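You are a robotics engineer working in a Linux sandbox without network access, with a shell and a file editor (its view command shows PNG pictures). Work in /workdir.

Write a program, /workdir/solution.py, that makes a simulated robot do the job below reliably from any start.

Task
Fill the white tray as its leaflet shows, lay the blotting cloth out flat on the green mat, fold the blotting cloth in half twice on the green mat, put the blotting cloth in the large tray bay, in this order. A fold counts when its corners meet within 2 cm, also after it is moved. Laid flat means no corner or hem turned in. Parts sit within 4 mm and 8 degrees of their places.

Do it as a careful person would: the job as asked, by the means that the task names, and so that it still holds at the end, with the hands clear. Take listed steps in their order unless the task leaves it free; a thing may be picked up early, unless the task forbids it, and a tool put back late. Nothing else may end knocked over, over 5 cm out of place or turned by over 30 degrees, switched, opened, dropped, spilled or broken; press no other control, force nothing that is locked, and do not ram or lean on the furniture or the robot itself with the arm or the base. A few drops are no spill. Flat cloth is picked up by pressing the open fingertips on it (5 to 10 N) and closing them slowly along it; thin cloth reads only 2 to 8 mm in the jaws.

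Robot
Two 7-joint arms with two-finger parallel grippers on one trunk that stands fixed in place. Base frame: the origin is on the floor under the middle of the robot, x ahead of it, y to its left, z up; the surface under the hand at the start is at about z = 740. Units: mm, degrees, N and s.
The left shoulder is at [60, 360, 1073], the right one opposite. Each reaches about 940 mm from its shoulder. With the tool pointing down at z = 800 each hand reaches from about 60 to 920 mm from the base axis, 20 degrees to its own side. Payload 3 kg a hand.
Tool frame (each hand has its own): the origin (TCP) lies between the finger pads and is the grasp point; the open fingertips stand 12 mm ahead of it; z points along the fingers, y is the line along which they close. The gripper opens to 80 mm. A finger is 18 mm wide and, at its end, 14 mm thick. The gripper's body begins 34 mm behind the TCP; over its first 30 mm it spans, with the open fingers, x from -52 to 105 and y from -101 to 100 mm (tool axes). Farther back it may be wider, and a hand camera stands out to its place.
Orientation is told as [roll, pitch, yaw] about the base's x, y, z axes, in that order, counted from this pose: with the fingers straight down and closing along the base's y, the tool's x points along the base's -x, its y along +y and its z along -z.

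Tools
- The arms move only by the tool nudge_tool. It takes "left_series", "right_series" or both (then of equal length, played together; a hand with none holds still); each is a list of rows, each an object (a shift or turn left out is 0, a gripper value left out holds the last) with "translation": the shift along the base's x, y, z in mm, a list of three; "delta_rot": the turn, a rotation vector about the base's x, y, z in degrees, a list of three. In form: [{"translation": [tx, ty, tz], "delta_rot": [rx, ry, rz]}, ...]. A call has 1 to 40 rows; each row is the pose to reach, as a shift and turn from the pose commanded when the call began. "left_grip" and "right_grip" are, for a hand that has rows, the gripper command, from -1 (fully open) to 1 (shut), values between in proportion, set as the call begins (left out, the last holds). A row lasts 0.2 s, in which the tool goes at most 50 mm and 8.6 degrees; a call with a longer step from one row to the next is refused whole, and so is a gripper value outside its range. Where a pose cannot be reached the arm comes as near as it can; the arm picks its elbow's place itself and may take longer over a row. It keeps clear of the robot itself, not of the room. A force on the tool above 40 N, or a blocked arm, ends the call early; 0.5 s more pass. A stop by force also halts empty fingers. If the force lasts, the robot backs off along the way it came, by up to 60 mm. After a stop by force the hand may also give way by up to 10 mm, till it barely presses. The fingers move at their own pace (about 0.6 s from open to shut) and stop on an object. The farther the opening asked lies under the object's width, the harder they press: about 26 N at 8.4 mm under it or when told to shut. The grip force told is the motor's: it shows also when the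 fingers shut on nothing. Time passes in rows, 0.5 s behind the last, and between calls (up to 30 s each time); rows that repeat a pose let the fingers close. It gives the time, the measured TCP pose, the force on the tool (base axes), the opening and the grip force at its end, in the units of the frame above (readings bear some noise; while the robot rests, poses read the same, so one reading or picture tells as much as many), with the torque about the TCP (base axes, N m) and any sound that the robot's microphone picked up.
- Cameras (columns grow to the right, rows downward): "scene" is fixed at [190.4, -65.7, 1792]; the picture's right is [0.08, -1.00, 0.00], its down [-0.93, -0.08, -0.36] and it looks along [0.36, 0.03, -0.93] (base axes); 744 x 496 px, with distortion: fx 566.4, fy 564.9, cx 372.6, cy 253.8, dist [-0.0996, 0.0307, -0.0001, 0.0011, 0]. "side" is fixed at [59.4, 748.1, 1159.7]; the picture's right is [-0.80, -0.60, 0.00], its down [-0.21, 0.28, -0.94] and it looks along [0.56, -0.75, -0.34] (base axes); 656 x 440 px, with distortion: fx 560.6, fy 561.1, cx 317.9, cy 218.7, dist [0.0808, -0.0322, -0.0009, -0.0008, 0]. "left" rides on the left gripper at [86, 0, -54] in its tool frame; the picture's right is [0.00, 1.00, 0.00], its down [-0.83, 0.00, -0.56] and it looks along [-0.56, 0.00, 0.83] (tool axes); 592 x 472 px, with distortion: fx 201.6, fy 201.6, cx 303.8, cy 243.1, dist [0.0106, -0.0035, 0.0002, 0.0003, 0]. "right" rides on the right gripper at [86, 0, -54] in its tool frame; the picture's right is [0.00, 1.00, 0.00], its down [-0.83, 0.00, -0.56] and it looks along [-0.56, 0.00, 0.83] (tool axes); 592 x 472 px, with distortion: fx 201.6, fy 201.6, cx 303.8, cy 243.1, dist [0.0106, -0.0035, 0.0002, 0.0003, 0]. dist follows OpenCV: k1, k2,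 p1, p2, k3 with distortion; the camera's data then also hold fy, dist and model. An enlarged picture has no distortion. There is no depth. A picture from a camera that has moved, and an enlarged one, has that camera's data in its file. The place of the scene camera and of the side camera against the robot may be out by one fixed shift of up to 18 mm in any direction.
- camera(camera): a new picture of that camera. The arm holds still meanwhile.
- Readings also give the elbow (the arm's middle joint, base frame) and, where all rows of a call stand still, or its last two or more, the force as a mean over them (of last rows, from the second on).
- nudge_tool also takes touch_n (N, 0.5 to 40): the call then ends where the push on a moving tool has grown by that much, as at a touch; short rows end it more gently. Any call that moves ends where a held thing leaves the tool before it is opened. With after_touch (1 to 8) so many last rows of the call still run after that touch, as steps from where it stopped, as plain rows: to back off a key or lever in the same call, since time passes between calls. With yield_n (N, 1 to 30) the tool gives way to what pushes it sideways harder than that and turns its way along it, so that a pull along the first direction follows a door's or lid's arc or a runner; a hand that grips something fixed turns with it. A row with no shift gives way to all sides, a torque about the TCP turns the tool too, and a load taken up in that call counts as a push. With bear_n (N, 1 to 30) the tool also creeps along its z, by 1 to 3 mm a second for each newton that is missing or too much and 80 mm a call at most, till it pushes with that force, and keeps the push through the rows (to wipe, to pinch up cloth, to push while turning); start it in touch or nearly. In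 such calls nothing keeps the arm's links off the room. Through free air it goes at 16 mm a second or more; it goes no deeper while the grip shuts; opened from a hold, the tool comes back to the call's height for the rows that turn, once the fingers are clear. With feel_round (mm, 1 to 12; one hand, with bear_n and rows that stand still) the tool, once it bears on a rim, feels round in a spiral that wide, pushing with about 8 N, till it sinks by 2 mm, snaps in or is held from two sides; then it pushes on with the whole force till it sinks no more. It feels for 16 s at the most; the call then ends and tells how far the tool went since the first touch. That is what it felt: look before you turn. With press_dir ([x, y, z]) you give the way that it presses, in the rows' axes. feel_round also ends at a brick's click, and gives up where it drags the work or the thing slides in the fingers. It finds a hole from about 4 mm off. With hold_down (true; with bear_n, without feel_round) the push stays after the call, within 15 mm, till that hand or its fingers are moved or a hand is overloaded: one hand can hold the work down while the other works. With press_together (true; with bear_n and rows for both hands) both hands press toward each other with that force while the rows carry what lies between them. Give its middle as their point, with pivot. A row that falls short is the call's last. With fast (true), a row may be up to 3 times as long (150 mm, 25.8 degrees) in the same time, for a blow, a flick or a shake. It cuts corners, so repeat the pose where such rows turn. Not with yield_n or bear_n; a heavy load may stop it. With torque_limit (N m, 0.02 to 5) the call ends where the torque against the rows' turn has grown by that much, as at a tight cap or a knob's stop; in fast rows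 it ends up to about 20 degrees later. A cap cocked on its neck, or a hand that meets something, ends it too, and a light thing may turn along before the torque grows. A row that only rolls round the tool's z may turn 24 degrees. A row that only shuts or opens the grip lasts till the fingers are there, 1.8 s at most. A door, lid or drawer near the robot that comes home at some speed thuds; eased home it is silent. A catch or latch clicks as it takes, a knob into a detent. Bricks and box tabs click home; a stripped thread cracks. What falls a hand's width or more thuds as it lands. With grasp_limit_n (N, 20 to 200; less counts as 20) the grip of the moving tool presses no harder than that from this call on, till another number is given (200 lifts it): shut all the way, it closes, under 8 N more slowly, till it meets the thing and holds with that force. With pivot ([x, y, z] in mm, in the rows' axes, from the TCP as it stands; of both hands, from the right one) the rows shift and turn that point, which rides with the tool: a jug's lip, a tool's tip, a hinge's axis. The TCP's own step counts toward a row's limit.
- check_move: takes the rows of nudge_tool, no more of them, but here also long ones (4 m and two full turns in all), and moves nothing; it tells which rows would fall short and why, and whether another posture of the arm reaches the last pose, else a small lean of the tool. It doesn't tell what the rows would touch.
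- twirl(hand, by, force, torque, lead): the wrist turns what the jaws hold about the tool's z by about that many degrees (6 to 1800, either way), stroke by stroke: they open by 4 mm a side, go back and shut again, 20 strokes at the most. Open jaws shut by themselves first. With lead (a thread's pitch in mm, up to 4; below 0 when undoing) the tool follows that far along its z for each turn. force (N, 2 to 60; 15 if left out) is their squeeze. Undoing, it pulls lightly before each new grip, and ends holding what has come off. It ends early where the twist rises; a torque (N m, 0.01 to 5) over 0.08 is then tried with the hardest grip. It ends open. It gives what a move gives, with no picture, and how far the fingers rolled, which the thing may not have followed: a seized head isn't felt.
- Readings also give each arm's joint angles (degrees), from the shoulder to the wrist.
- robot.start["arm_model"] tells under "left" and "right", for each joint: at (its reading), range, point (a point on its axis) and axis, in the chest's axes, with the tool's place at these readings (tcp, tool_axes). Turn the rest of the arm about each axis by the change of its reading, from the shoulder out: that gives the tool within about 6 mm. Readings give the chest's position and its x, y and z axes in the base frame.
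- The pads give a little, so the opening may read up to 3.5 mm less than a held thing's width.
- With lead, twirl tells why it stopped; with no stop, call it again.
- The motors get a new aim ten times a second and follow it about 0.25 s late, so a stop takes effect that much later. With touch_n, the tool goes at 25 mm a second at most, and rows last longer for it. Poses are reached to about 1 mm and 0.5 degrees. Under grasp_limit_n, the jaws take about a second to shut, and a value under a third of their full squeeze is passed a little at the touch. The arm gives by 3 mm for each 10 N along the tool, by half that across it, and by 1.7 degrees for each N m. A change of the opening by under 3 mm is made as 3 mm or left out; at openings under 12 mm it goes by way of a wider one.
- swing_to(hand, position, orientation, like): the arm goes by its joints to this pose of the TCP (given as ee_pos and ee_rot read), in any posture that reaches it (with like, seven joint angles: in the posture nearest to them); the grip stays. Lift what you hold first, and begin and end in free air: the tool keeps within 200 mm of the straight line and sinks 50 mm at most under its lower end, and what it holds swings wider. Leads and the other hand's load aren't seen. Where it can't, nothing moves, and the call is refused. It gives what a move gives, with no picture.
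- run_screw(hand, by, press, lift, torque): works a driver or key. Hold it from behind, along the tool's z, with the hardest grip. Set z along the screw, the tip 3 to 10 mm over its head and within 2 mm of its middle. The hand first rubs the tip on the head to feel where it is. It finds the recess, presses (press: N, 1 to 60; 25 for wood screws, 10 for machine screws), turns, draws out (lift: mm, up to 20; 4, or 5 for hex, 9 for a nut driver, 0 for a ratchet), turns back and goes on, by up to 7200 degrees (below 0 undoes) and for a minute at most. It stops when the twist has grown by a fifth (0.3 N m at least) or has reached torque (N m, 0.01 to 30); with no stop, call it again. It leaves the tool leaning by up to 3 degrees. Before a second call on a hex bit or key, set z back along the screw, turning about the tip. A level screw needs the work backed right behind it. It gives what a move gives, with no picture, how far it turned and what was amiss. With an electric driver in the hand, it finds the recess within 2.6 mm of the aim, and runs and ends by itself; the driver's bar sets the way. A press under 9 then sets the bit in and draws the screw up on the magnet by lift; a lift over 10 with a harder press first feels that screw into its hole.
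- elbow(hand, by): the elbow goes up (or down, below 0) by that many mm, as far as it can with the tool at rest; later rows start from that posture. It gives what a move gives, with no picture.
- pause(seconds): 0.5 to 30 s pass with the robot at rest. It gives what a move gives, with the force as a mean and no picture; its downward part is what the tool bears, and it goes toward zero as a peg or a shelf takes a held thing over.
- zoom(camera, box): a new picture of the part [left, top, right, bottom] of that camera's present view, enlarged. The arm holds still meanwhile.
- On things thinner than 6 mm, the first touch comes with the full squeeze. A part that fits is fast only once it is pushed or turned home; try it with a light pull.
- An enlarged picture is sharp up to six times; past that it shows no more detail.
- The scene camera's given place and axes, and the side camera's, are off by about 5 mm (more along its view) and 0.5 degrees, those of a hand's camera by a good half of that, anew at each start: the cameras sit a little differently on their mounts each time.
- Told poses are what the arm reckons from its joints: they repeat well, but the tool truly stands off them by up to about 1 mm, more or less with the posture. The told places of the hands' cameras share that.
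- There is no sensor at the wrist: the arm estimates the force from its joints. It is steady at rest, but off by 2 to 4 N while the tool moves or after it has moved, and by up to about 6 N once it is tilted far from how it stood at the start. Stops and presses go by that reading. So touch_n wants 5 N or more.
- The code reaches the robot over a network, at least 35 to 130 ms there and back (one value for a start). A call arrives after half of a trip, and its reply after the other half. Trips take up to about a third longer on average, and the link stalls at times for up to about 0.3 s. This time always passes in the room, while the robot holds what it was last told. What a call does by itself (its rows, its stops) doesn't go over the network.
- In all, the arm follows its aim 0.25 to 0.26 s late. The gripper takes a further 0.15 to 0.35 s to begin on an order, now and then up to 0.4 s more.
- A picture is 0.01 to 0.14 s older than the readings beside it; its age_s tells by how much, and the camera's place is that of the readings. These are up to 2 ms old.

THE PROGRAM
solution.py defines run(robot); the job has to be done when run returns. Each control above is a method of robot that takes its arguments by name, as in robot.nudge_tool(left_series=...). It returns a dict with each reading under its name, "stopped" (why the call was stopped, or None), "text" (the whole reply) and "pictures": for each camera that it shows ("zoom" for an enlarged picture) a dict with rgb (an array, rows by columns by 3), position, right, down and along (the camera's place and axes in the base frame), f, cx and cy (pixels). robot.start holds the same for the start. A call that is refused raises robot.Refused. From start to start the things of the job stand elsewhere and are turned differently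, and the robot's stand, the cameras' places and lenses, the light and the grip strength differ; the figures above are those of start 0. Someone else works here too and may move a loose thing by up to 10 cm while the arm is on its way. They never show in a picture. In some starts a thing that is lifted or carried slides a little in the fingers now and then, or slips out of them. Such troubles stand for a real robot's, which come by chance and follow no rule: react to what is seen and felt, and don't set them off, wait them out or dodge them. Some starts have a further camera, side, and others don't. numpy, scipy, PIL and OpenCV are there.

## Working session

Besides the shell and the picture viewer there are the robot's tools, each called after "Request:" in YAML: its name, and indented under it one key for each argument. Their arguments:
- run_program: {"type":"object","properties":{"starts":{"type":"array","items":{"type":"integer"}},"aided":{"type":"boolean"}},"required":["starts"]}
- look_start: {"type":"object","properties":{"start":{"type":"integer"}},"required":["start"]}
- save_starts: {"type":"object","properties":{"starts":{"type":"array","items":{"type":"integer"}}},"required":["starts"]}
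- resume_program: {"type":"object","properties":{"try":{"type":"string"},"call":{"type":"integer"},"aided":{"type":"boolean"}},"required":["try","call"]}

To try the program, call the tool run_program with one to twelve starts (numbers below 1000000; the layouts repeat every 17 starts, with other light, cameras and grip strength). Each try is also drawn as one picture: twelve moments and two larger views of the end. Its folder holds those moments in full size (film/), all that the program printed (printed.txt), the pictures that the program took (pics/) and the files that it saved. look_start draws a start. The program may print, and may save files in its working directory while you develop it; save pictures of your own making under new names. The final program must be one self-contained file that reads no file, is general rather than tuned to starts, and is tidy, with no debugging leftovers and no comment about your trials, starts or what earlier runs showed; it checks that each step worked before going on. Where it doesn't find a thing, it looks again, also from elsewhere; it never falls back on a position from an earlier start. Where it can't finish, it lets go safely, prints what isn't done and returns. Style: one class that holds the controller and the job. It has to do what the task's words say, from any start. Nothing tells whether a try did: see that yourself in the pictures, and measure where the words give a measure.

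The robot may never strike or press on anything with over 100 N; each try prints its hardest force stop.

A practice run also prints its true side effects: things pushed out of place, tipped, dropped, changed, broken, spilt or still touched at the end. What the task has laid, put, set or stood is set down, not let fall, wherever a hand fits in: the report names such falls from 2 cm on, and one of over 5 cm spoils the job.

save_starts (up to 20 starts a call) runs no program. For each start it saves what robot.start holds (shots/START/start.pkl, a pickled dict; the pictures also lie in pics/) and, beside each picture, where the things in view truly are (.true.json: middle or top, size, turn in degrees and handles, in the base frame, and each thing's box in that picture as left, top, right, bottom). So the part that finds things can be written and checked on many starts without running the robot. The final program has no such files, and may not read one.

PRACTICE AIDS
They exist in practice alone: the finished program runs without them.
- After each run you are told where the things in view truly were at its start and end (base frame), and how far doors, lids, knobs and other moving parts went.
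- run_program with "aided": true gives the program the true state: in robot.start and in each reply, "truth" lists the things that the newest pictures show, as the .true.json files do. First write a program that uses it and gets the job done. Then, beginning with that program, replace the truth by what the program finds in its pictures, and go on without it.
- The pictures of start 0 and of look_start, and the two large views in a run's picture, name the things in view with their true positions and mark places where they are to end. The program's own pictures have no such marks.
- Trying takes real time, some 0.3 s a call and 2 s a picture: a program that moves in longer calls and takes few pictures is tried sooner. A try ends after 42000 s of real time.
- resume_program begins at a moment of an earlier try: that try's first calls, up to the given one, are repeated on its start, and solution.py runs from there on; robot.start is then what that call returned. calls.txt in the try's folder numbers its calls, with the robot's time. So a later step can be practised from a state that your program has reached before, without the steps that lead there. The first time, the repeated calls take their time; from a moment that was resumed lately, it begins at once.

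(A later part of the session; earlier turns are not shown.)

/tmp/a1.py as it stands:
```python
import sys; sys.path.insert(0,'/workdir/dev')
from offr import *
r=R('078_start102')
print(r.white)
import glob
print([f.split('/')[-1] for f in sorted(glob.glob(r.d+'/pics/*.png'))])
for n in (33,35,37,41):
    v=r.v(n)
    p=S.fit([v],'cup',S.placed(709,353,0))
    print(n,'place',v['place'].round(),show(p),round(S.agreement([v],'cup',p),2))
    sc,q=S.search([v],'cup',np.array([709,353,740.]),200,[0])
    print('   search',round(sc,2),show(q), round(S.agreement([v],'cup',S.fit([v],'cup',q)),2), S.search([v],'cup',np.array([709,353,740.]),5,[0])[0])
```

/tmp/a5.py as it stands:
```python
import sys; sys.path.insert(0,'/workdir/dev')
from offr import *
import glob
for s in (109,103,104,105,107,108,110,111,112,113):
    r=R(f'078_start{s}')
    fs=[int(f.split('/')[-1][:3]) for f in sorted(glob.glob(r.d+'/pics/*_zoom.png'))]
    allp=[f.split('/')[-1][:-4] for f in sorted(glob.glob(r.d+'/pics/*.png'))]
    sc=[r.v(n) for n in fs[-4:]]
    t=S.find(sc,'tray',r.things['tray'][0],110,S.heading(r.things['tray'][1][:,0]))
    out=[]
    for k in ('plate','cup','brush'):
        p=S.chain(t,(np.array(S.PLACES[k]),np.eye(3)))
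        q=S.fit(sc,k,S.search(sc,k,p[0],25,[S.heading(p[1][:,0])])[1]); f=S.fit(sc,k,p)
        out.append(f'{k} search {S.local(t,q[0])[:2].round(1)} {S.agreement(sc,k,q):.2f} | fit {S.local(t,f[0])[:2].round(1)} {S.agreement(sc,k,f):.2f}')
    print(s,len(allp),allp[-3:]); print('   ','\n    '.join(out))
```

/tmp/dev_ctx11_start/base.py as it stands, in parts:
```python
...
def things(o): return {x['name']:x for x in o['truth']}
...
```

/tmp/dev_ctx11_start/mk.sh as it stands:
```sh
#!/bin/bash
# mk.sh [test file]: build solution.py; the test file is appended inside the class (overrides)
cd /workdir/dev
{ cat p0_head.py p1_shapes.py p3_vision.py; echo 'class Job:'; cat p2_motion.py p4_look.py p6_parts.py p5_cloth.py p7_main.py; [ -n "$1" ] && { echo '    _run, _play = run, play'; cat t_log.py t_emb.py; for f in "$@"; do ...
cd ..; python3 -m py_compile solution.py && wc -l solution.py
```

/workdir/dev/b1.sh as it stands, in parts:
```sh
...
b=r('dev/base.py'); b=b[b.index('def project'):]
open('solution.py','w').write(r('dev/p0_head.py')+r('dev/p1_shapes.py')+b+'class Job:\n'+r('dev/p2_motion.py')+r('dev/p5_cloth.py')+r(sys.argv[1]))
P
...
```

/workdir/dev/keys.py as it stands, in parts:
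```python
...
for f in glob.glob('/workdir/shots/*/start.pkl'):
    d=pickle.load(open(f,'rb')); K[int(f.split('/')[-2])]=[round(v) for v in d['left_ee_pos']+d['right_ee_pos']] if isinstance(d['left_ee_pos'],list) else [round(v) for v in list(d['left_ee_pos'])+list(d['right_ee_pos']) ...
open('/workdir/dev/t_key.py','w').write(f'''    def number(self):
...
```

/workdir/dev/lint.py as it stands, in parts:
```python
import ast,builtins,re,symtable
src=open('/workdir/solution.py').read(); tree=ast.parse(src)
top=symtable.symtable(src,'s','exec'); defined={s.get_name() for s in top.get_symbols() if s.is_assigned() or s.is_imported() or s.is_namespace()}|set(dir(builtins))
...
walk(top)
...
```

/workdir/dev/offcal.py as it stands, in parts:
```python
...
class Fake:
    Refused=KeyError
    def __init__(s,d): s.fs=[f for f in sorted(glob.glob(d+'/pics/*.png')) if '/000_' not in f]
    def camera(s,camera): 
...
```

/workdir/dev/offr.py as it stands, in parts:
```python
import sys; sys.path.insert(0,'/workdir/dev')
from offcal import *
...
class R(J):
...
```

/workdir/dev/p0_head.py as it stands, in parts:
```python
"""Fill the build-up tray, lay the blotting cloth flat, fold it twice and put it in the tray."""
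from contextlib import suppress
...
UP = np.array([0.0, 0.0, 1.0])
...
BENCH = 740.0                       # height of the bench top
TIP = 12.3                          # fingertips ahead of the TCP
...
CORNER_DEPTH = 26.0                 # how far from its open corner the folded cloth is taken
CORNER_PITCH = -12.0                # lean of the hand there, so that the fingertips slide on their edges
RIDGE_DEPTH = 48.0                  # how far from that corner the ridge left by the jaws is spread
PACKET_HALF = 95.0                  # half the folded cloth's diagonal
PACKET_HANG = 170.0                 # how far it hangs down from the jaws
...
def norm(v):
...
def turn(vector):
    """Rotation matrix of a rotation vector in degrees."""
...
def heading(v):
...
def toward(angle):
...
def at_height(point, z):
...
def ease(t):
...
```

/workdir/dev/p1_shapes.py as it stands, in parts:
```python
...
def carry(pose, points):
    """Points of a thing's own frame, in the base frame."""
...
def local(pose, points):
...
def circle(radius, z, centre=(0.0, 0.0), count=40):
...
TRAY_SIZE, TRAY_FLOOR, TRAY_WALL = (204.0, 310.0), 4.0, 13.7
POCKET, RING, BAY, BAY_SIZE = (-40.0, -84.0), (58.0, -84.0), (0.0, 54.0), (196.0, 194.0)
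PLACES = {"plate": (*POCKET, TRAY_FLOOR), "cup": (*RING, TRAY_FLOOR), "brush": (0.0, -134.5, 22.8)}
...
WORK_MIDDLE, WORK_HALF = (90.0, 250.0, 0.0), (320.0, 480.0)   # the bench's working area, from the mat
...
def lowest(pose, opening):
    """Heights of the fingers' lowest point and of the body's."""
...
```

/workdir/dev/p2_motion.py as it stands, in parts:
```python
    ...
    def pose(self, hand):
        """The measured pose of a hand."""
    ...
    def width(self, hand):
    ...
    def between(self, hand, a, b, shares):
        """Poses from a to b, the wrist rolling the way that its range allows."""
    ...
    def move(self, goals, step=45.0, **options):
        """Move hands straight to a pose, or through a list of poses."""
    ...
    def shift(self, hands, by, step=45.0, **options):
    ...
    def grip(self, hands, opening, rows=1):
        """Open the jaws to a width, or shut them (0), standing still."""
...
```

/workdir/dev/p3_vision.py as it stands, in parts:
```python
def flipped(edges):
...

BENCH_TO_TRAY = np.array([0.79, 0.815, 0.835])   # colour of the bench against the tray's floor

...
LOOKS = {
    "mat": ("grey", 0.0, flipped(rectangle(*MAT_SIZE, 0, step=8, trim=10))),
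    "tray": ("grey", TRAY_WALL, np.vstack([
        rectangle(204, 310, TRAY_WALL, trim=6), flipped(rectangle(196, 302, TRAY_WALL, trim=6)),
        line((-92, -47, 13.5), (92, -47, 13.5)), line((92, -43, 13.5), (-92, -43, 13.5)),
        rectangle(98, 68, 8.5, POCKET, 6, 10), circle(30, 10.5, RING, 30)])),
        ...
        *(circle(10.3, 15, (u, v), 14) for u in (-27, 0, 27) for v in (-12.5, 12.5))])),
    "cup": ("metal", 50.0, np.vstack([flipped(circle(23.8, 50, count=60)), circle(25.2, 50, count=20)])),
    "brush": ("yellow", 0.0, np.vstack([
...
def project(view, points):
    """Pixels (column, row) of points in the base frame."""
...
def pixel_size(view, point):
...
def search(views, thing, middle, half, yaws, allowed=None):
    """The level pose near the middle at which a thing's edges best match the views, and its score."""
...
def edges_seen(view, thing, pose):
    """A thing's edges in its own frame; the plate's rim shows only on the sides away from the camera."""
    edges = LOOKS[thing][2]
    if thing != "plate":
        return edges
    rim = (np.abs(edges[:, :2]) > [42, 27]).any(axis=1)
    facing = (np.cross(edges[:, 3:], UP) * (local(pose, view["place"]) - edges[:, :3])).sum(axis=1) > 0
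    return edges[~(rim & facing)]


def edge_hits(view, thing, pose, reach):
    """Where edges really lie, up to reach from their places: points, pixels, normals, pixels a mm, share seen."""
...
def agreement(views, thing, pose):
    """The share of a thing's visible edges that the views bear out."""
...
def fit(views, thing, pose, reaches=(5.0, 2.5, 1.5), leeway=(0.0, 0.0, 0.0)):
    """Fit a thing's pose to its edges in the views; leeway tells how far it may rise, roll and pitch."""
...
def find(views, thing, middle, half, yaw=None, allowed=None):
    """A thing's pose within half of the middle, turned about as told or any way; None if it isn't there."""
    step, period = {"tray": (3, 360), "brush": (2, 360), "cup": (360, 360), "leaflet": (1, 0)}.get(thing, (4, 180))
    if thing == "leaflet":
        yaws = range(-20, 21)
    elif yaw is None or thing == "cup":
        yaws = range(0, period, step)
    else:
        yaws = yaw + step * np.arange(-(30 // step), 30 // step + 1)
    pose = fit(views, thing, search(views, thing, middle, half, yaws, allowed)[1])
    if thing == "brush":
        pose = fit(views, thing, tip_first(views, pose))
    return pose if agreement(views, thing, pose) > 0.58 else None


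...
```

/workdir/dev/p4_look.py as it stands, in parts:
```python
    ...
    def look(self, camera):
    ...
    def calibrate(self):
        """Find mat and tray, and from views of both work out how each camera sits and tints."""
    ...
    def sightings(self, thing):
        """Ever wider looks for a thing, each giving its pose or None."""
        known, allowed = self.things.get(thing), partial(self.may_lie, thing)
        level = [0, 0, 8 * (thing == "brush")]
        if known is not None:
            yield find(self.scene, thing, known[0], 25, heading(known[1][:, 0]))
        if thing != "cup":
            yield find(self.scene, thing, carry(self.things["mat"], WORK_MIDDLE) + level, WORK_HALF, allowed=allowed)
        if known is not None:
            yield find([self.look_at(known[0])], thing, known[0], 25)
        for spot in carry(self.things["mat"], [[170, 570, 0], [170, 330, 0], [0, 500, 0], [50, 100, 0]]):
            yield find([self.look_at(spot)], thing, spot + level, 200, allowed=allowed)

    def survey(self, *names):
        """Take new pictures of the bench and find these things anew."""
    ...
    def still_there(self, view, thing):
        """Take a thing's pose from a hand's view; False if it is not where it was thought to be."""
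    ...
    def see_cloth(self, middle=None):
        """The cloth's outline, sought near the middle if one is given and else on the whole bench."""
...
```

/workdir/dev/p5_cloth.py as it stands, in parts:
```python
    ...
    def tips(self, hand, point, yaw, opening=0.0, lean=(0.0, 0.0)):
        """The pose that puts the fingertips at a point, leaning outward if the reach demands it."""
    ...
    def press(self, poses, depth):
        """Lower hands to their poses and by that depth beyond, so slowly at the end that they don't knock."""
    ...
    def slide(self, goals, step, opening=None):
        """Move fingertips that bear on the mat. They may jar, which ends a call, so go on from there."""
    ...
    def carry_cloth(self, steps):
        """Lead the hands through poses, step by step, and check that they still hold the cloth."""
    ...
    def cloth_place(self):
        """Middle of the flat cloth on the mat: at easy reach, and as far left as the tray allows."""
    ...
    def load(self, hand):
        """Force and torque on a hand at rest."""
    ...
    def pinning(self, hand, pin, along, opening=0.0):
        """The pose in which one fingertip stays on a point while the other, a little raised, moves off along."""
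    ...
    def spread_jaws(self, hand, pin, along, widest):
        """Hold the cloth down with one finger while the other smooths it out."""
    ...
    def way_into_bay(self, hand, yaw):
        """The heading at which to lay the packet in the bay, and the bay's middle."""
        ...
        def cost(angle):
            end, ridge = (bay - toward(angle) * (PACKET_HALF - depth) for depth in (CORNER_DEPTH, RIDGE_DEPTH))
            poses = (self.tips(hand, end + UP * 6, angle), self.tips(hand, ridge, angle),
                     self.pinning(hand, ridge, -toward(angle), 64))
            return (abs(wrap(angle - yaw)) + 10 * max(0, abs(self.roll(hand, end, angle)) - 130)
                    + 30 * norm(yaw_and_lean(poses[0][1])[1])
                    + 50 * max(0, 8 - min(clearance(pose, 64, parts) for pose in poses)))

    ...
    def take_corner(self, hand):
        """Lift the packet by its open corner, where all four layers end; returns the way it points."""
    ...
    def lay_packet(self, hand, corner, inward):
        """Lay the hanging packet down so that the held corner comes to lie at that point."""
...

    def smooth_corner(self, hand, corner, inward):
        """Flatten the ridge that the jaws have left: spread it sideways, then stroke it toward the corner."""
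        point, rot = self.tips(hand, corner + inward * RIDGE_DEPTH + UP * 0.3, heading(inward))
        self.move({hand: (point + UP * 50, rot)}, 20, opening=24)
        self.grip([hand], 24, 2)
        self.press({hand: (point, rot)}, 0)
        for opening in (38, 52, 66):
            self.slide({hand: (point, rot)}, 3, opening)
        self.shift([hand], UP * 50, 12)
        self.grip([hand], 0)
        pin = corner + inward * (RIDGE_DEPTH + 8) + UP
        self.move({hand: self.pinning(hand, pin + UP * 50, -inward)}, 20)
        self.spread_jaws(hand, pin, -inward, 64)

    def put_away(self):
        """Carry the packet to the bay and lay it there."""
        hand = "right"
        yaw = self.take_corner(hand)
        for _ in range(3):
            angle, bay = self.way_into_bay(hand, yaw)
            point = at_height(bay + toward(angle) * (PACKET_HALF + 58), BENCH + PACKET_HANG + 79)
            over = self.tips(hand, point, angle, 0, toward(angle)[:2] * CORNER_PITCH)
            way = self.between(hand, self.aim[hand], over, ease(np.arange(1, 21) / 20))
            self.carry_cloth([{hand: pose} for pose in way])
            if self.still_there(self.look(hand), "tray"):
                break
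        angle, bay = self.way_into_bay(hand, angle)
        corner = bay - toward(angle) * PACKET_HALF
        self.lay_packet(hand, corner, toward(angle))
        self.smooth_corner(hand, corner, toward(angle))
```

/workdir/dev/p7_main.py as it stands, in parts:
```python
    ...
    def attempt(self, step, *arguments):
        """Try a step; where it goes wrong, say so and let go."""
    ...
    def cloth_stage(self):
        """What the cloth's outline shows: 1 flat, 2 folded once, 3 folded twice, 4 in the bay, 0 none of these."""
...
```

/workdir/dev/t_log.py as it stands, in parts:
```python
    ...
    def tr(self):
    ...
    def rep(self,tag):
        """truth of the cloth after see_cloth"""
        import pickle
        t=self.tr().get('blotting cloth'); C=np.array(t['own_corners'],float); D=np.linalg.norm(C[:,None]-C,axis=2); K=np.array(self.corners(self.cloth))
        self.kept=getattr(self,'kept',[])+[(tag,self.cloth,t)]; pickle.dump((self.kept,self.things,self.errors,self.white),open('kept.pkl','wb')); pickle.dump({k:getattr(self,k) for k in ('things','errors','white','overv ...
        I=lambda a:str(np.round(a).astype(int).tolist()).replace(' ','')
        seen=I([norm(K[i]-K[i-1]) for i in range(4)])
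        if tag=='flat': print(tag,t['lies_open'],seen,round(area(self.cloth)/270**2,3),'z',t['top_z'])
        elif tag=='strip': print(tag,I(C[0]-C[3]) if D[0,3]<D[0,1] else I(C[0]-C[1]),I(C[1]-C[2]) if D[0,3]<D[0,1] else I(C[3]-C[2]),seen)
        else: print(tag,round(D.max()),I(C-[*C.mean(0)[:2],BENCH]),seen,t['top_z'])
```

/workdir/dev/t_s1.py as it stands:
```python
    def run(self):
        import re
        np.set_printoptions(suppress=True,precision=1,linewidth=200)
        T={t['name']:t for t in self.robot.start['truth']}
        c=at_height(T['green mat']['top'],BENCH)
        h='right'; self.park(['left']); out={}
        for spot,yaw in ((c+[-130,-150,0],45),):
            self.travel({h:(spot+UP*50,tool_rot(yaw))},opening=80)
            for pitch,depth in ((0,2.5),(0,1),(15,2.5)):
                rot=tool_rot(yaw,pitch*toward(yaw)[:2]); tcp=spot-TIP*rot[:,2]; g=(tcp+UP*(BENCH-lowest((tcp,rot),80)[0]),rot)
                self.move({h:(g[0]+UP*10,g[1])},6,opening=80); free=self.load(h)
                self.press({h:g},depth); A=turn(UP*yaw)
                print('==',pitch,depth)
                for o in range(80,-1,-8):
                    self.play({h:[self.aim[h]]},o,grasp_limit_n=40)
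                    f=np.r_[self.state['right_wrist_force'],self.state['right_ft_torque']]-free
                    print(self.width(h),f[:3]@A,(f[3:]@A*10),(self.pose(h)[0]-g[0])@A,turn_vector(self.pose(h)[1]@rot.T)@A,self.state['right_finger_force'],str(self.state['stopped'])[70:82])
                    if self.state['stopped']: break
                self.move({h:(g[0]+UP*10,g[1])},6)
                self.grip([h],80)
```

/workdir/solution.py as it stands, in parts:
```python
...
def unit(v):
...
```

View /tmp/m.png

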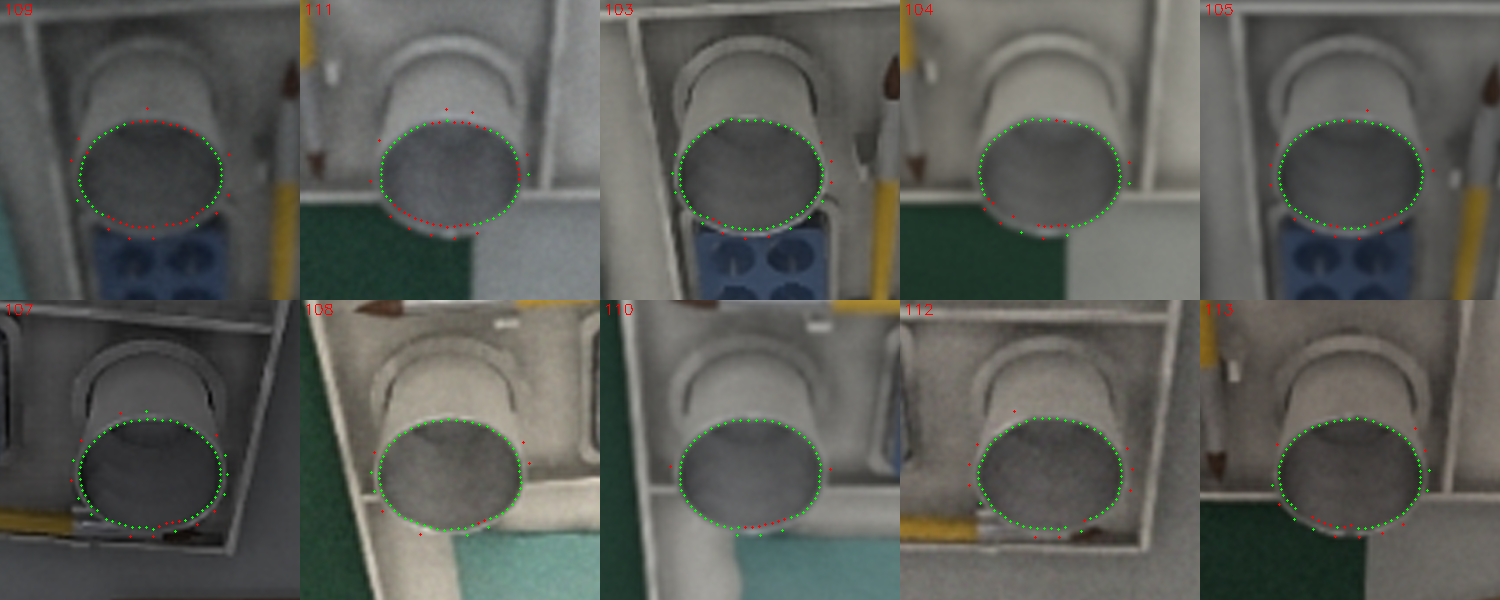

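```bash
cd /workdir; cat > /tmp/a7.py <<'E'
import sys; sys.path.insert(0,'/workdir/dev')
from offr import *
import glob
def bias(v,p):
    pts,pix,nor,sc,seen=S.edge_hits(v,'cup',p,3.0)
    d=((S.project(v,S.carry(p,pts))-pix)*nor).sum(1); inner=np.linalg.norm(pts[:,:2],axis=1)<24.5
    return f'in {np.median(d[inner]):.2f}px ({inner.sum()}) out {np.median(d[~inner]) if (~inner).any() else 0:.2f} ({(~inner).sum()}) sc {np.median(sc):.2f}'
for s in (102,109,111,103,104,105,107,108,110,112,113):
    r=R(f'078_start{s}')
    allp=[(int(f.split('/')[-1][:3]),f.split('_')[-1][:-4]) for f in sorted(glob.glob(r.d+'/pics/*.png'))]
    zs=[n for n,c in allp if c=='zoom']
    sc=[r.v(n) for n in zs[2:6]]
    # first cup look
    n0=[n for n,c in allp if n>zs[5]]
    best=None
    for n in n0[:3]:
        v=r.v(n)
        if v['camera']=='scene': break
        a,q=S.search([v],'cup',S.at_height(v['place'],740)+[130,0,0],200,[0]); q=S.fit([v],'cup',q); g=S.agreement([v],'cup',q)
        if g>.5: best=q; print(s,'far ',round(g,2),bias(v,q)); break
    if best is None: continue
    q=S.fit(sc,'cup',best)
    for v in sc:
        if S.edge_hits(v,'cup',q,3.)[-1]>.5: print(s,'zoom',round(S.agreement([v],'cup',q),2),bias(v,q)); break
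    for n,c in allp:
        if c in S.HANDS and n>n0[0]:
            v=r.v(n,72)
            if v['place'][2]<900 and np.linalg.norm((v['place']-best[0])[:2])<110:
                q=S.fit([v],'cup',best); g=S.agreement([v],'cup',q)
                if g>.4: print(s,'near',round(g,2),bias(v,q)); break
E
python3 /tmp/a7.py
```

```text
102 far  0.52 in 0.79px (60) out 1.02 (12) sc 0.82
102 zoom 0.94 in 0.38px (57) out 0.14 (20) sc 1.32
109 far  0.64 in 0.72px (60) out 1.12 (15) sc 0.93
109 zoom 0.82 in 0.46px (50) out 0.12 (17) sc 1.18
109 near 0.85 in 0.37px (60) out 0.93 (11) sc 1.41
111 far  0.72 in 0.59px (60) out 1.49 (9) sc 0.76
111 zoom 0.79 in 0.21px (60) out 0.91 (8) sc 0.74
111 near 0.97 in 0.57px (44) out -0.52 (13) sc 3.30
103 far  0.94 in 0.49px (60) out 0.77 (19) sc 0.86
103 zoom 0.86 in 0.52px (56) out 0.41 (14) sc 0.83
103 near 1.0 in 0.08px (35) out -0.64 (12) sc 3.59
104 far  0.76 in 0.47px (60) out 1.18 (12) sc 0.64
104 zoom 0.95 in 0.44px (57) out 0.17 (20) sc 1.30
104 near 1.0 in 0.20px (31) out -0.94 (10) sc 3.82
105 far  0.72 in 0.61px (60) out 1.69 (6) sc 0.61
105 zoom 0.71 in 0.60px (46) out 0.18 (16) sc 0.88
105 near 0.75 in -0.07px (19) out -0.22 (7) sc 5.12
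107 far  0.91 in 0.55px (60) out 0.61 (18) sc 0.81
107 zoom 0.82 in 0.35px (48) out 0.03 (20) sc 1.25
107 near 0.92 in 0.34px (60) out -0.04 (14) sc 1.58
108 far  0.68 in 0.70px (60) out 1.38 (10) sc 0.70
108 zoom 0.96 in 0.49px (60) out 0.62 (18) sc 0.77
108 near 0.92 in 0.44px (60) out 0.87 (15) sc 1.45
110 far  0.59 in 0.67px (60) out 1.23 (12) sc 0.67
110 zoom 0.96 in 0.45px (60) out 0.44 (20) sc 0.97
110 near 0.75 in -0.09px (15) out -0.59 (6) sc 5.66
112 far  0.76 in 0.51px (59) out 1.03 (18) sc 0.83
112 zoom 0.8 in 0.54px (46) out 0.12 (19) sc 1.15
112 near 1.0 in -0.08px (29) out -0.42 (10) sc 3.56
113 far  0.74 in 0.50px (60) out 1.14 (16) sc 0.64
113 zoom 0.76 in 0.72px (50) out 0.19 (20) sc 0.92
113 near 0.94 in 0.07px (60) out 0.45 (15) sc 1.56
```

```bash
cd /workdir; python3 - <<'E'
import re
p='dev/p3_vision.py'; s=open(p).read()
s=s.replace('''BENCH_TO_TRAY =''','''def cup_rim(half):
    """Both edges of the cup's thin bright rim, which looks twice that wide."""
    return np.vstack([flipped(circle(24.4 - half, 50, count=60)), circle(24.4 + 1.2 * half, 50, count=20)])


BENCH_TO_TRAY =''',1)
s=s.replace('''np.vstack([flipped(circle(23.8, 50, count=60)), circle(25.2, 50, count=20)])),''','''cup_rim(1.4)),''')
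s=s.replace('''    """A thing's edges in its own frame; the plate's rim shows only on the sides away from the camera."""
    edges = LOOKS[thing][2]
''','''    """A thing's edges in its own frame. Blur widens the cup's rim; the plate's shows only away from the camera."""
    edges = LOOKS[thing][2]
    if thing == "cup":
        return cup_rim(np.hypot(0.5, 1.3 * pixel_size(view, carry(pose, [0, 0, 50]))))
''')
open(p,'w').write(s)
E
bash dev/mk.sh; python3 /tmp/a7.py | awk '{print $1,$2,$3,$5,$8}' | paste - - - ; python3 /tmp/a6.py; python3 /tmp/a1.py | tail -8;  python3 /tmp/a5.py | grep cup
```

```text
1601 solution.py
102 far 0.89 -0.00px 0.19	102 zoom 0.92 -0.23px -0.47	109 far 0.92 -0.08px 0.22
109 zoom 0.84 -0.14px -0.54	109 near 0.88 -0.08px 0.50	111 far 0.8 -0.20px 0.57
111 zoom 0.75 -0.52px 0.07	111 near 0.95 0.54px -0.28	103 far 1.0 -0.29px -0.13
103 zoom 0.88 -0.28px -0.43	103 near 1.0 0.10px -0.35	104 far 0.89 -0.27px 0.33
104 zoom 0.94 -0.20px -0.47	104 near 0.98 0.28px -0.25	105 far 0.8 -0.15px 0.83
105 zoom 0.7 -0.05px -0.83	105 near 0.79 0.08px 0.16	107 far 1.0 -0.18px -0.13
107 zoom 0.84 -0.25px -0.60	107 near 0.91 -0.17px -0.52	108 far 0.86 -0.12px 0.43
108 zoom 0.95 -0.30px -0.28	108 near 0.91 -0.04px 0.24	110 far 0.89 -0.14px 0.34
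110 zoom 1.0 -0.23px -0.29	110 near 0.75 0.14px 0.53	112 far 0.96 -0.26px 0.17
112 zoom 0.8 -0.05px -0.60	112 near 1.0 0.05px -0.18	113 far 0.94 -0.28px 0.23
113 zoom 0.79 0.01px -0.80	113 near 0.9 -0.39px -0.05	
109 331 search 0.48 [ 58.7 -84.5] 0.85 | fit [ 58.7 -84.5] 0.82
111 350 search 0.48 [ 58.4 -83.9] 0.86 | fit [ 58.4 -83.9] 0.86
103 292 search 0.56 [ 58.6 -83.8] 0.91 | fit [ 58.5 -83.8] 0.89
104 277 search 0.45 [ 59.  -83.2] 0.76 | fit [ 59.  -83.2] 0.76
105 338 search 0.51 [ 58.2 -82. ] 0.88 | fit [ 58.2 -82. ] 0.86
107 306 search 0.57 [ 57.7 -83.3] 0.93 | fit [ 57.7 -83.3] 0.89
108 390 search 0.53 [ 56.9 -85.1] 0.85 | fit [ 56.9 -85.1] 0.84
110 271 search 0.49 [ 57.5 -84.6] 0.80 | fit [ 57.4 -84.6] 0.81
112 276 search 0.50 [ 58.2 -83.4] 0.85 | fit [ 58.3 -83.4] 0.85
113 328 search 0.49 [ 58.7 -84.4] 0.84 | fit [ 58.7 -84.4] 0.82
33 place [576. 314. 975.] (array([707.8, 353.1, 740. ]), 0.0, array([ 0., -0.])) 0.89
   search 0.49 (array([708., 353., 740.]), 0.0, array([0., 0.])) 0.89 0.48858895897865295
35 place [575.  74. 975.] (array([707.7, 352.9, 740. ]), 0.4, array([0., 0.])) 0.79
   search 0.49 (array([708., 353., 740.]), 0.0, array([0., 0.])) 0.79 0.4856953024864197
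37 place [406. 245. 975.] (array([708.9, 353.6, 740. ]), -7.2, array([ 0., -0.])) 0.77
   search 0.29 (array([881., 218., 740.]), 0.0, array([0., 0.])) 0.51 0.25861412286758423
41 place [ 461. -152.  973.] (array([709., 353., 740.]), 0.0, array([0., 0.])) 0.0
   search 0.26 (array([698., 183., 740.]), 0.0, array([0., 0.])) 0.51 0.0
    cup search [ 66.7 -76.3] 0.29 | fit [ 59.1 -84.2] 0.51
    cup search [ 53.2 -71.6] 0.49 | fit [ 59.1 -84.1] 0.47
    cup search [ 40.7 -80.2] 0.34 | fit [ 58.  -83.2] 0.84
    cup search [ 51.9 -81.6] 0.63 | fit [ 58.3 -82.4] 0.31
    cup search [ 51.4 -69.7] 0.32 | fit [ 58.3 -82.8] 0.70
    cup search [ 63.4 -90.2] 0.34 | fit [ 56.6 -85.5] 0.61
    cup search [ 65.2 -93.9] 0.35 | fit [ 56.7 -84.4] 0.50
    cup search [ 62.3 -99.1] 0.47 | fit [ 57.7 -84. ] 0.61
    cup search [ 56.4 -66. ] 0.39 | fit [ 59.2 -83.2] 0.67
    cup search [ 57.8 -84.2] 0.77 | fit [ 57.8 -84.2] 0.77
```

```bash
cd /workdir; nproc; ls runs | grep -E '^07[0-8]' | tr '\n' ' '; python3 -c "
import pickle; L=pickle.load(open('dev/layouts.pkl','rb')); print(type(L), list(L)[:3] if isinstance(L,dict) else len(L)); x=L[0]; print(x if len(str(x))<900 else str(x)[:900])"
```

```text
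2
070_start9 071_start2 072_start0 072_start1 072_start10 072_start12 072_start13 072_start14 072_start15 072_start2 072_start3 072_start5 072_start7 072_start9 073_start17 073_start18 073_start19 073_start20 073_start21 073_start22 073_start24 073_start25 073_start26 073_start27 073_start28 073_start29 074_start0 074_start1 074_start10 074_start12 074_start13 074_start14 074_start15 074_start2 074_start3 074_start5 074_start7 074_start9 075_start0 075_start1 075_start10 075_start12 075_start13 075_start14 075_start15 075_start2 075_start3 075_start5 075_start7 075_start9 076_start0 076_start1 076_start10 076_start12 076_start13 076_start14 076_start15 076_start2 076_start3 076_start5 076_start7 076_start9 077_start0 077_start1 077_start11 077_start12 077_start13 077_start14 077_start15 077_start2 077_start3 077_start5 077_start7 077_start9 078_start102 078_start103 078_start104 078_start105 078_start106 078_start107 078_start108 078_start109 078_start110 078_start111 078_start112 078_start113 <class 'dict'> [1, 2, 3]Traceback (most recent call last):
  File "<string>", line 2, in <module>
    import pickle; L=pickle.load(open('dev/layouts.pkl','rb')); print(type(L), list(L)[:3] if isinstance(L,dict) else len(L)); x=L[0]; print(x if len(str(x))<900 else str(x)[:900])
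                                                                                                                                 ~^^^
KeyError: 0
```

```bash
cd /workdir; python3 - <<'E'
p='dev/p4_look.py'; s=open(p).read()
s=s.replace('''        """Ever wider looks for a thing, each giving its pose or None."""
''','''        """Ever wider looks for a thing, each giving its pose or None. The pale cup shows well to the hands alone."""
''')
s=s.replace('''        if known is not None:
            yield find(self.scene, thing, known[0], 25, heading(known[1][:, 0]))
        if thing != "cup":
            yield find(self.scene, thing, carry(self.things["mat"], WORK_MIDDLE) + level, WORK_HALF, allowed=allowed)
''','''        if thing != "cup":
            if known is not None:
                yield find(self.scene, thing, known[0], 25, heading(known[1][:, 0]))
            yield find(self.scene, thing, carry(self.things["mat"], WORK_MIDDLE) + level, WORK_HALF, allowed=allowed)
''')
open(p,'w').write(s)
p='dev/p3_vision.py'; s=open(p).read()
s=s.replace('''agreement(views, thing, pose) > 0.58 else None''','''agreement(views, thing, pose) > (0.65 if thing == "cup" else 0.58) else None''')
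open(p,'w').write(s)
p='dev/p5_cloth.py'; s=open(p).read()
a=s.index('    def smooth_corner('); 
s=s[:a]+'''    def smooth_corner(self, hand, corner, inward):
        """Flatten the ridge that the jaws have left: spread it sideways, then stroke it toward the corner."""
        for depth, openings in zip(RIDGE_DEPTHS, ((44, 56, 68, 80), (24, 38, 52, 66))):
            point, rot = self.tips(hand, corner + inward * depth + UP * 0.3, heading(inward))
            self.move({hand: (point + UP * 50, rot)}, 20, opening=openings[0])
            self.grip([hand], openings[0], 2)
            self.press({hand: (point, rot)}, 0)
            for opening in openings[1:]:
                self.slide({hand: (point, rot)}, 3, opening)
            self.shift([hand], UP * 50, 12)
        self.grip([hand], 0)
        pin = corner + inward * STROKE_DEPTH + UP
        self.move({hand: self.pinning(hand, pin + UP * 50, -inward)}, 20)
        self.spread_jaws(hand, pin, -inward, 64)

    def carry_packet(self, hand, point, angle):
        """Carry the hanging packet over a point, smoothly and high enough to clear the tray's parts."""
        over = self.tips(hand, at_height(point, BENCH + PACKET_HANG + 79), angle, 0, toward(angle)[:2] * CORNER_PITCH)
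        self.carry_cloth([{hand: pose} for pose in self.between(hand, self.aim[hand], over, ease(np.arange(1, 17) / 16))])

    def put_away(self):
        """Carry the packet to the bay, see that the tray still stands there, and lay the packet in it."""
        hand = "right"
        angle = self.take_corner(hand)
        for before in (60, 100, 20, 60):
            angle, bay = self.way_into_bay(hand, angle)
            self.carry_packet(hand, bay - toward(angle) * before, angle)
            with suppress(RuntimeError):
                if self.still_there(self.look(hand), "tray"):
                    break
        angle, bay = self.way_into_bay(hand, angle)
        corner = bay - toward(angle) * PACKET_HALF
        self.carry_packet(hand, bay + toward(angle) * (PACKET_HALF + 58), angle)
        self.lay_packet(hand, corner, toward(angle))
        self.smooth_corner(hand, corner, toward(angle))
'''
s=s.replace('''            end, ridge = (bay - toward(angle) * (PACKET_HALF - depth) for depth in (CORNER_DEPTH, RIDGE_DEPTH))
            poses = (self.tips(hand, end + UP * 6, angle), self.tips(hand, ridge, angle),
                     self.pinning(hand, ridge, -toward(angle), 64))
''','''            end, *ridge = (bay - toward(angle) * (PACKET_HALF - depth) for depth in (CORNER_DEPTH, *RIDGE_DEPTHS))
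            poses = [self.tips(hand, point, angle) for point in (end + UP * 6, *ridge)]
            poses.append(self.pinning(hand, ridge[-1], -toward(angle), 64))
''')
open(p,'w').write(s)
p='dev/p0_head.py'; s=open(p).read()
s=s.replace('''RIDGE_DEPTH = 48.0                  # how far from that corner the ridge left by the jaws is spread
''','''RIDGE_DEPTHS = (60.0, 46.0)         # how far from that corner the ridge left by the jaws is spread
STROKE_DEPTH = 56.0                 # and from where it is stroked out
''')
open(p,'w').write(s)
E
cat > dev/t_v11.py <<'E'
    def sub(self,tag,origin=None,hand='right'):
        r=self.robot.camera(camera=hand); t={t['name']:t for t in r.get('truth',[])}.get('blotting cloth') or self.tr().get('blotting cloth')
        if t is None: return
        C=np.array(t['own_corners'],float)[self.order]
        p,r=self.pose(hand); L=(C-carry((p,r),[0,0,TIP]))@r*[1,1,-1] if origin is None else local(origin,C)
        I=lambda a:str(np.round(a).astype(int).tolist()).replace(' ','')
        with open('sub.txt','a') as f: print(tag,round(np.linalg.norm(C[:,None]-C,axis=2).max()),I(L),round(lowest((p,r),0)[0]-BENCH,1),self.width(hand),self.state['right_wrist_force'][2],file=f)
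        self.C=C
    def smooth_corner(self, hand, corner, inward):
        O=(corner+inward*26,turn(UP*(heading(inward)+180)))
        self.sub('rel',O)
        for depth, openings in zip(RIDGE_DEPTHS, ((44, 56, 68, 80), (24, 38, 52, 66))):
            point, rot = self.tips(hand, corner + inward * depth + UP * 0.3, heading(inward))
            self.move({hand: (point + UP * 50, rot)}, 20, opening=openings[0])
            self.grip([hand], openings[0], 2)
            self.press({hand: (point, rot)}, 0)
            self.sub('ast',O)
            for opening in openings[1:]:
                self.slide({hand: (point, rot)}, 3, opening)
            self.shift([hand], UP * 50, 12)
            self.sub('off',O)
        self.grip([hand], 0)
        pin = corner + inward * STROKE_DEPTH + UP
        self.move({hand: self.pinning(hand, pin + UP * 50, -inward)}, 20)
        self.spread_jaws(hand, pin, -inward, 64)
        self.sub('end',O)
    def run(self):
        import traceback
        self.fill_tray=lambda *a:None
        again=int(self.robot.start['right_ee_pos'][0])%3==0
        try:
            self.calibrate(); self.survey('tray','leaflet','rest',*PLACES); self.see_cloth()
            steps=list(enumerate((self.spread_cloth,self.fold_across,self.fold_over,self.put_away)))
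            for self.stage,step in steps[:again]+steps:
                self.attempt(step); self.see_cloth(carry(self.things["tray"], [*BAY, 0]) if self.stage == 3 else self.cloth_place())
                if self.stage!=1 or again: self.rep(self.cloth_stage())
                if self.cloth_stage()!=self.stage+1 and not(again and self.stage==0): return
            plain=self.corners
            def corners(o):
                K=plain(o); j=int(np.argmin([norm(k-self.C.mean(0)) for k in K]))
                return [K[(j-1+n)%4] for n in range(4)]
            self.check_cloth=lambda v:None
            self.cloth=self.cloth+UP*TRAY_FLOOR; self.corners=corners; self.put_away(); self.corners=plain
            self.see_cloth(carry(self.things["tray"], [*BAY, 0])); self.rep('again')
        except Exception as e:
            print(traceback.format_exc()[-400:] if not isinstance(e,RuntimeError) else e)
E
bash dev/mk.sh; python3 dev/lint.py; cat dev/mock.py | head -40; cat dev/keys.py; python3 - <<'E'
import pickle,glob
for d in sorted(glob.glob('/workdir/shots/*'),key=lambda d:int(d.split('/')[-1])):
    s=pickle.load(open(d+'/start.pkl','rb')); print(d.split('/')[-1],int(s['right_ee_pos'][0])%3==0,end='; ')
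E
```

```text
1607 solution.py
unused globals ['run']
unknown attrs set() unused methods set()
long [1500]
import sys,pickle,glob,numpy as np
sys.path.insert(0,'/workdir')
import solution as S
from scipy.spatial.transform import Rotation
class Rob:
    Refused=type('Refused',(Exception,),{})
    def __init__(s):
        s.start=pickle.load(open('/workdir/shots/0/start.pkl','rb')); s.start['stopped']=None; s.start['text']=''; s.st=dict(s.start); s.worst={}
    def nudge_tool(s,**k):
        st=dict(s.st)
        for h in S.HANDS:
            if h+'_series' in k:
                p,r=s.job.aim[h]
                for row in k[h+'_series']:
                    P,R=p+row['translation'],S.turn(row['delta_rot'])@r
                    s.worst[h]=min(s.worst.get(h,999),round(s.job.spare_reach(h,(P,R))))
                st[h+'_ee_pos']=P; st[h+'_ee_rot']=Rotation.from_matrix(R@S.DOWN).as_euler('xyz',degrees=True)
                if h+'_grip' in k: st[h+'_width']=max(3,40*(1-k[h+'_grip']))
        s.st=st; return st
    def elbow(s,**k): return s.st
    swing_to=elbow
for d in sorted(glob.glob('/workdir/runs/077_start*')):
    r=Rob(); j=S.Job(r); r.job=j; j.__dict__.update(pickle.load(open(d+'/job.pkl','rb')))
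    kept=pickle.load(open(d+'/kept.pkl','rb'))[0]; j.cloth=kept[0][1]
    j.look=lambda h:None; j.check_cloth=lambda v:None
    right,left,inset=j.cloth_edge(); j.park(); r.worst={}
    j.lay_out(j.lift_edge(right,left,inset),inset>0); w=dict(r.worst); r.worst={}
    for p in S.PLACES: j.things[p]=j.places(p)[0]
    a,bay=j.way_into_bay('right',45); c=bay-S.toward(a)*95
    j.aim['right']=j.tips('right',bay+S.toward(a)*150+S.UP*250,a); j.lay_packet('right',c,S.toward(a)); j.smooth_corner('right',c,S.toward(a))
    n=[]; j.lower=lambda h,p:n.append(1) or 0
    for h in S.HANDS:
        j.aim[h]=j.tips(h,j.things['cup'][0]+S.UP*70,0); j.centre_cup(h)
    print(d[-7:],inset,w,round(a),len(n),j.brush_blocks('plate'),j.brush_blocks('cup'),[j.in_place(p,True) for p in S.PLACES])
import pickle,glob
K={}
for f in glob.glob('/workdir/shots/*/start.pkl'):
    d=pickle.load(open(f,'rb')); K[int(f.split('/')[-2])]=[round(v) for v in d['left_ee_pos']+d['right_ee_pos']] if isinstance(d['left_ee_pos'],list) else [round(v) for v in list(d['left_ee_pos'])+list(d['right_ee_pos'])]
open('/workdir/dev/t_key.py','w').write(f'''    def number(self):
        K={K!r}
        me=np.r_[self.robot.start['left_ee_pos'],self.robot.start['right_ee_pos']]
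        return min(K,key=lambda k:norm(me-K[k]))
''')
print(K)
0 True; 1 False; 2 False; 3 False; 4 True; 5 False; 6 False; 7 False; 8 False; 9 False; 10 False; 11 False; 12 False; 13 True; 14 False; 15 True; 16 False; 
```

```bash
cd /workdir; python3 - <<'E'
p='dev/p5_cloth.py'; s=open(p).read()
s=s.replace('''        self.carry_cloth([{hand: pose} for pose in self.between(hand, self.aim[hand], over, ease(np.arange(1, 17) / 16))])
''','''        way = self.between(hand, self.aim[hand], over, ease(np.arange(1, 19) / 18))
        self.carry_cloth([{hand: pose} for pose in way])
''')
open(p,'w').write(s)
E
bash dev/mk.sh; python3 dev/lint.py; sed -i 's/    n=\[\]; j.lower/    j.take_corner=lambda h:45; j.still_there=lambda *a:True; r.worst={}; j.put_away(); w["put"]=r.worst\n    n=[]; j.lower/' dev/mock.py; python3 dev/mock.py; cp solution.py /tmp/sol_clean.py
cat > /tmp/a8.py <<'E'
import sys; sys.path.insert(0,'/workdir/dev')
from offr import *
import glob
for d in sorted(glob.glob('/workdir/runs/078_*')+glob.glob('/workdir/runs/073_*')+glob.glob('/workdir/runs/077_*')):
    try: r=R(d.split('/')[-1])
    except Exception as e: print(d,e); continue
    allp=[(int(f.split('/')[-1][:3]),f.split('_')[-1][:-4]) for f in sorted(glob.glob(r.d+'/pics/*.png'))]
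    zs=[n for n,c in allp if c=='zoom']; out=[]
    views=[n for n,c in allp if c in S.HANDS and n>3][:7]+[n for n,c in allp if c in S.HANDS and zs[5]<n<zs[6]][:4]
    for n in views:
        v=r.v(n); m=S.at_height(v['place'],740)+S.unit(v['axes'][:,2]*[1,1,0])*146
        a,q=S.search([v],'cup',m,200,[0]); q=S.fit([v],'cup',q); g=S.agreement([v],'cup',q)
        out.append((tuple(q[0][:2].round().astype(int).tolist()),round(float(g),2)))
    print(d[-12:],out,flush=True)
E
(nohup python3 /tmp/a8.py > /tmp/a8.out 2>&1 &) ; sleep 8; bash dev/mk.sh dev/t_rep.py dev/t_v11.py
```

```text
1608 solution.py
unused globals ['run']
unknown attrs set() unused methods set()
long []
_start0 -24.0 {'right': 52, 'left': 9, 'put': {'right': 40, 'left': 223}} 425 2 False False [True, True, True]
_start1 -24.0 {'right': 75, 'left': 9, 'put': {'right': 6, 'left': 256}} 52 2 False False [True, True, True]
start11 -24.0 {'right': 50, 'left': 8, 'put': {'right': 6, 'left': 71}} 44 2 False False [True, True, True]
start12 -24.0 {'right': 45, 'left': 9, 'put': {'right': 6, 'left': 353}} 398 2 False False [True, True, True]
start13 -24.0 {'right': 71, 'left': 8, 'put': {'right': 6, 'left': 178}} 54 2 False False [True, True, True]
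start14 -24.0 {'right': 64, 'left': 8, 'put': {'right': 7}} 45 0 False False [True, True, True]
start15 -24.0 {'right': 103, 'left': -3, 'put': {'right': 6, 'left': 9}} 48 2 False False [True, True, True]
_start2 -24.0 {'right': 67, 'left': 8, 'put': {'right': 6, 'left': 76}} 44 2 False False [True, True, True]
_start3 -24.0 {'right': 125, 'left': 8, 'put': {'right': 166, 'left': 319}} 405 2 False False [True, True, True]
_start5 -24.0 {'right': 47, 'left': 8, 'put': {'right': 28, 'left': 181}} 397 2 False False [True, True, True]
_start7 -24.0 {'right': 70, 'left': -4, 'put': {'right': 27, 'left': 228}} 46 2 False False [True, True, True]
_start9 -24.0 {'right': 76, 'left': 9, 'put': {'right': 7, 'left': 50}} 46 2 False False [True, True, True]
1718 solution.py
```

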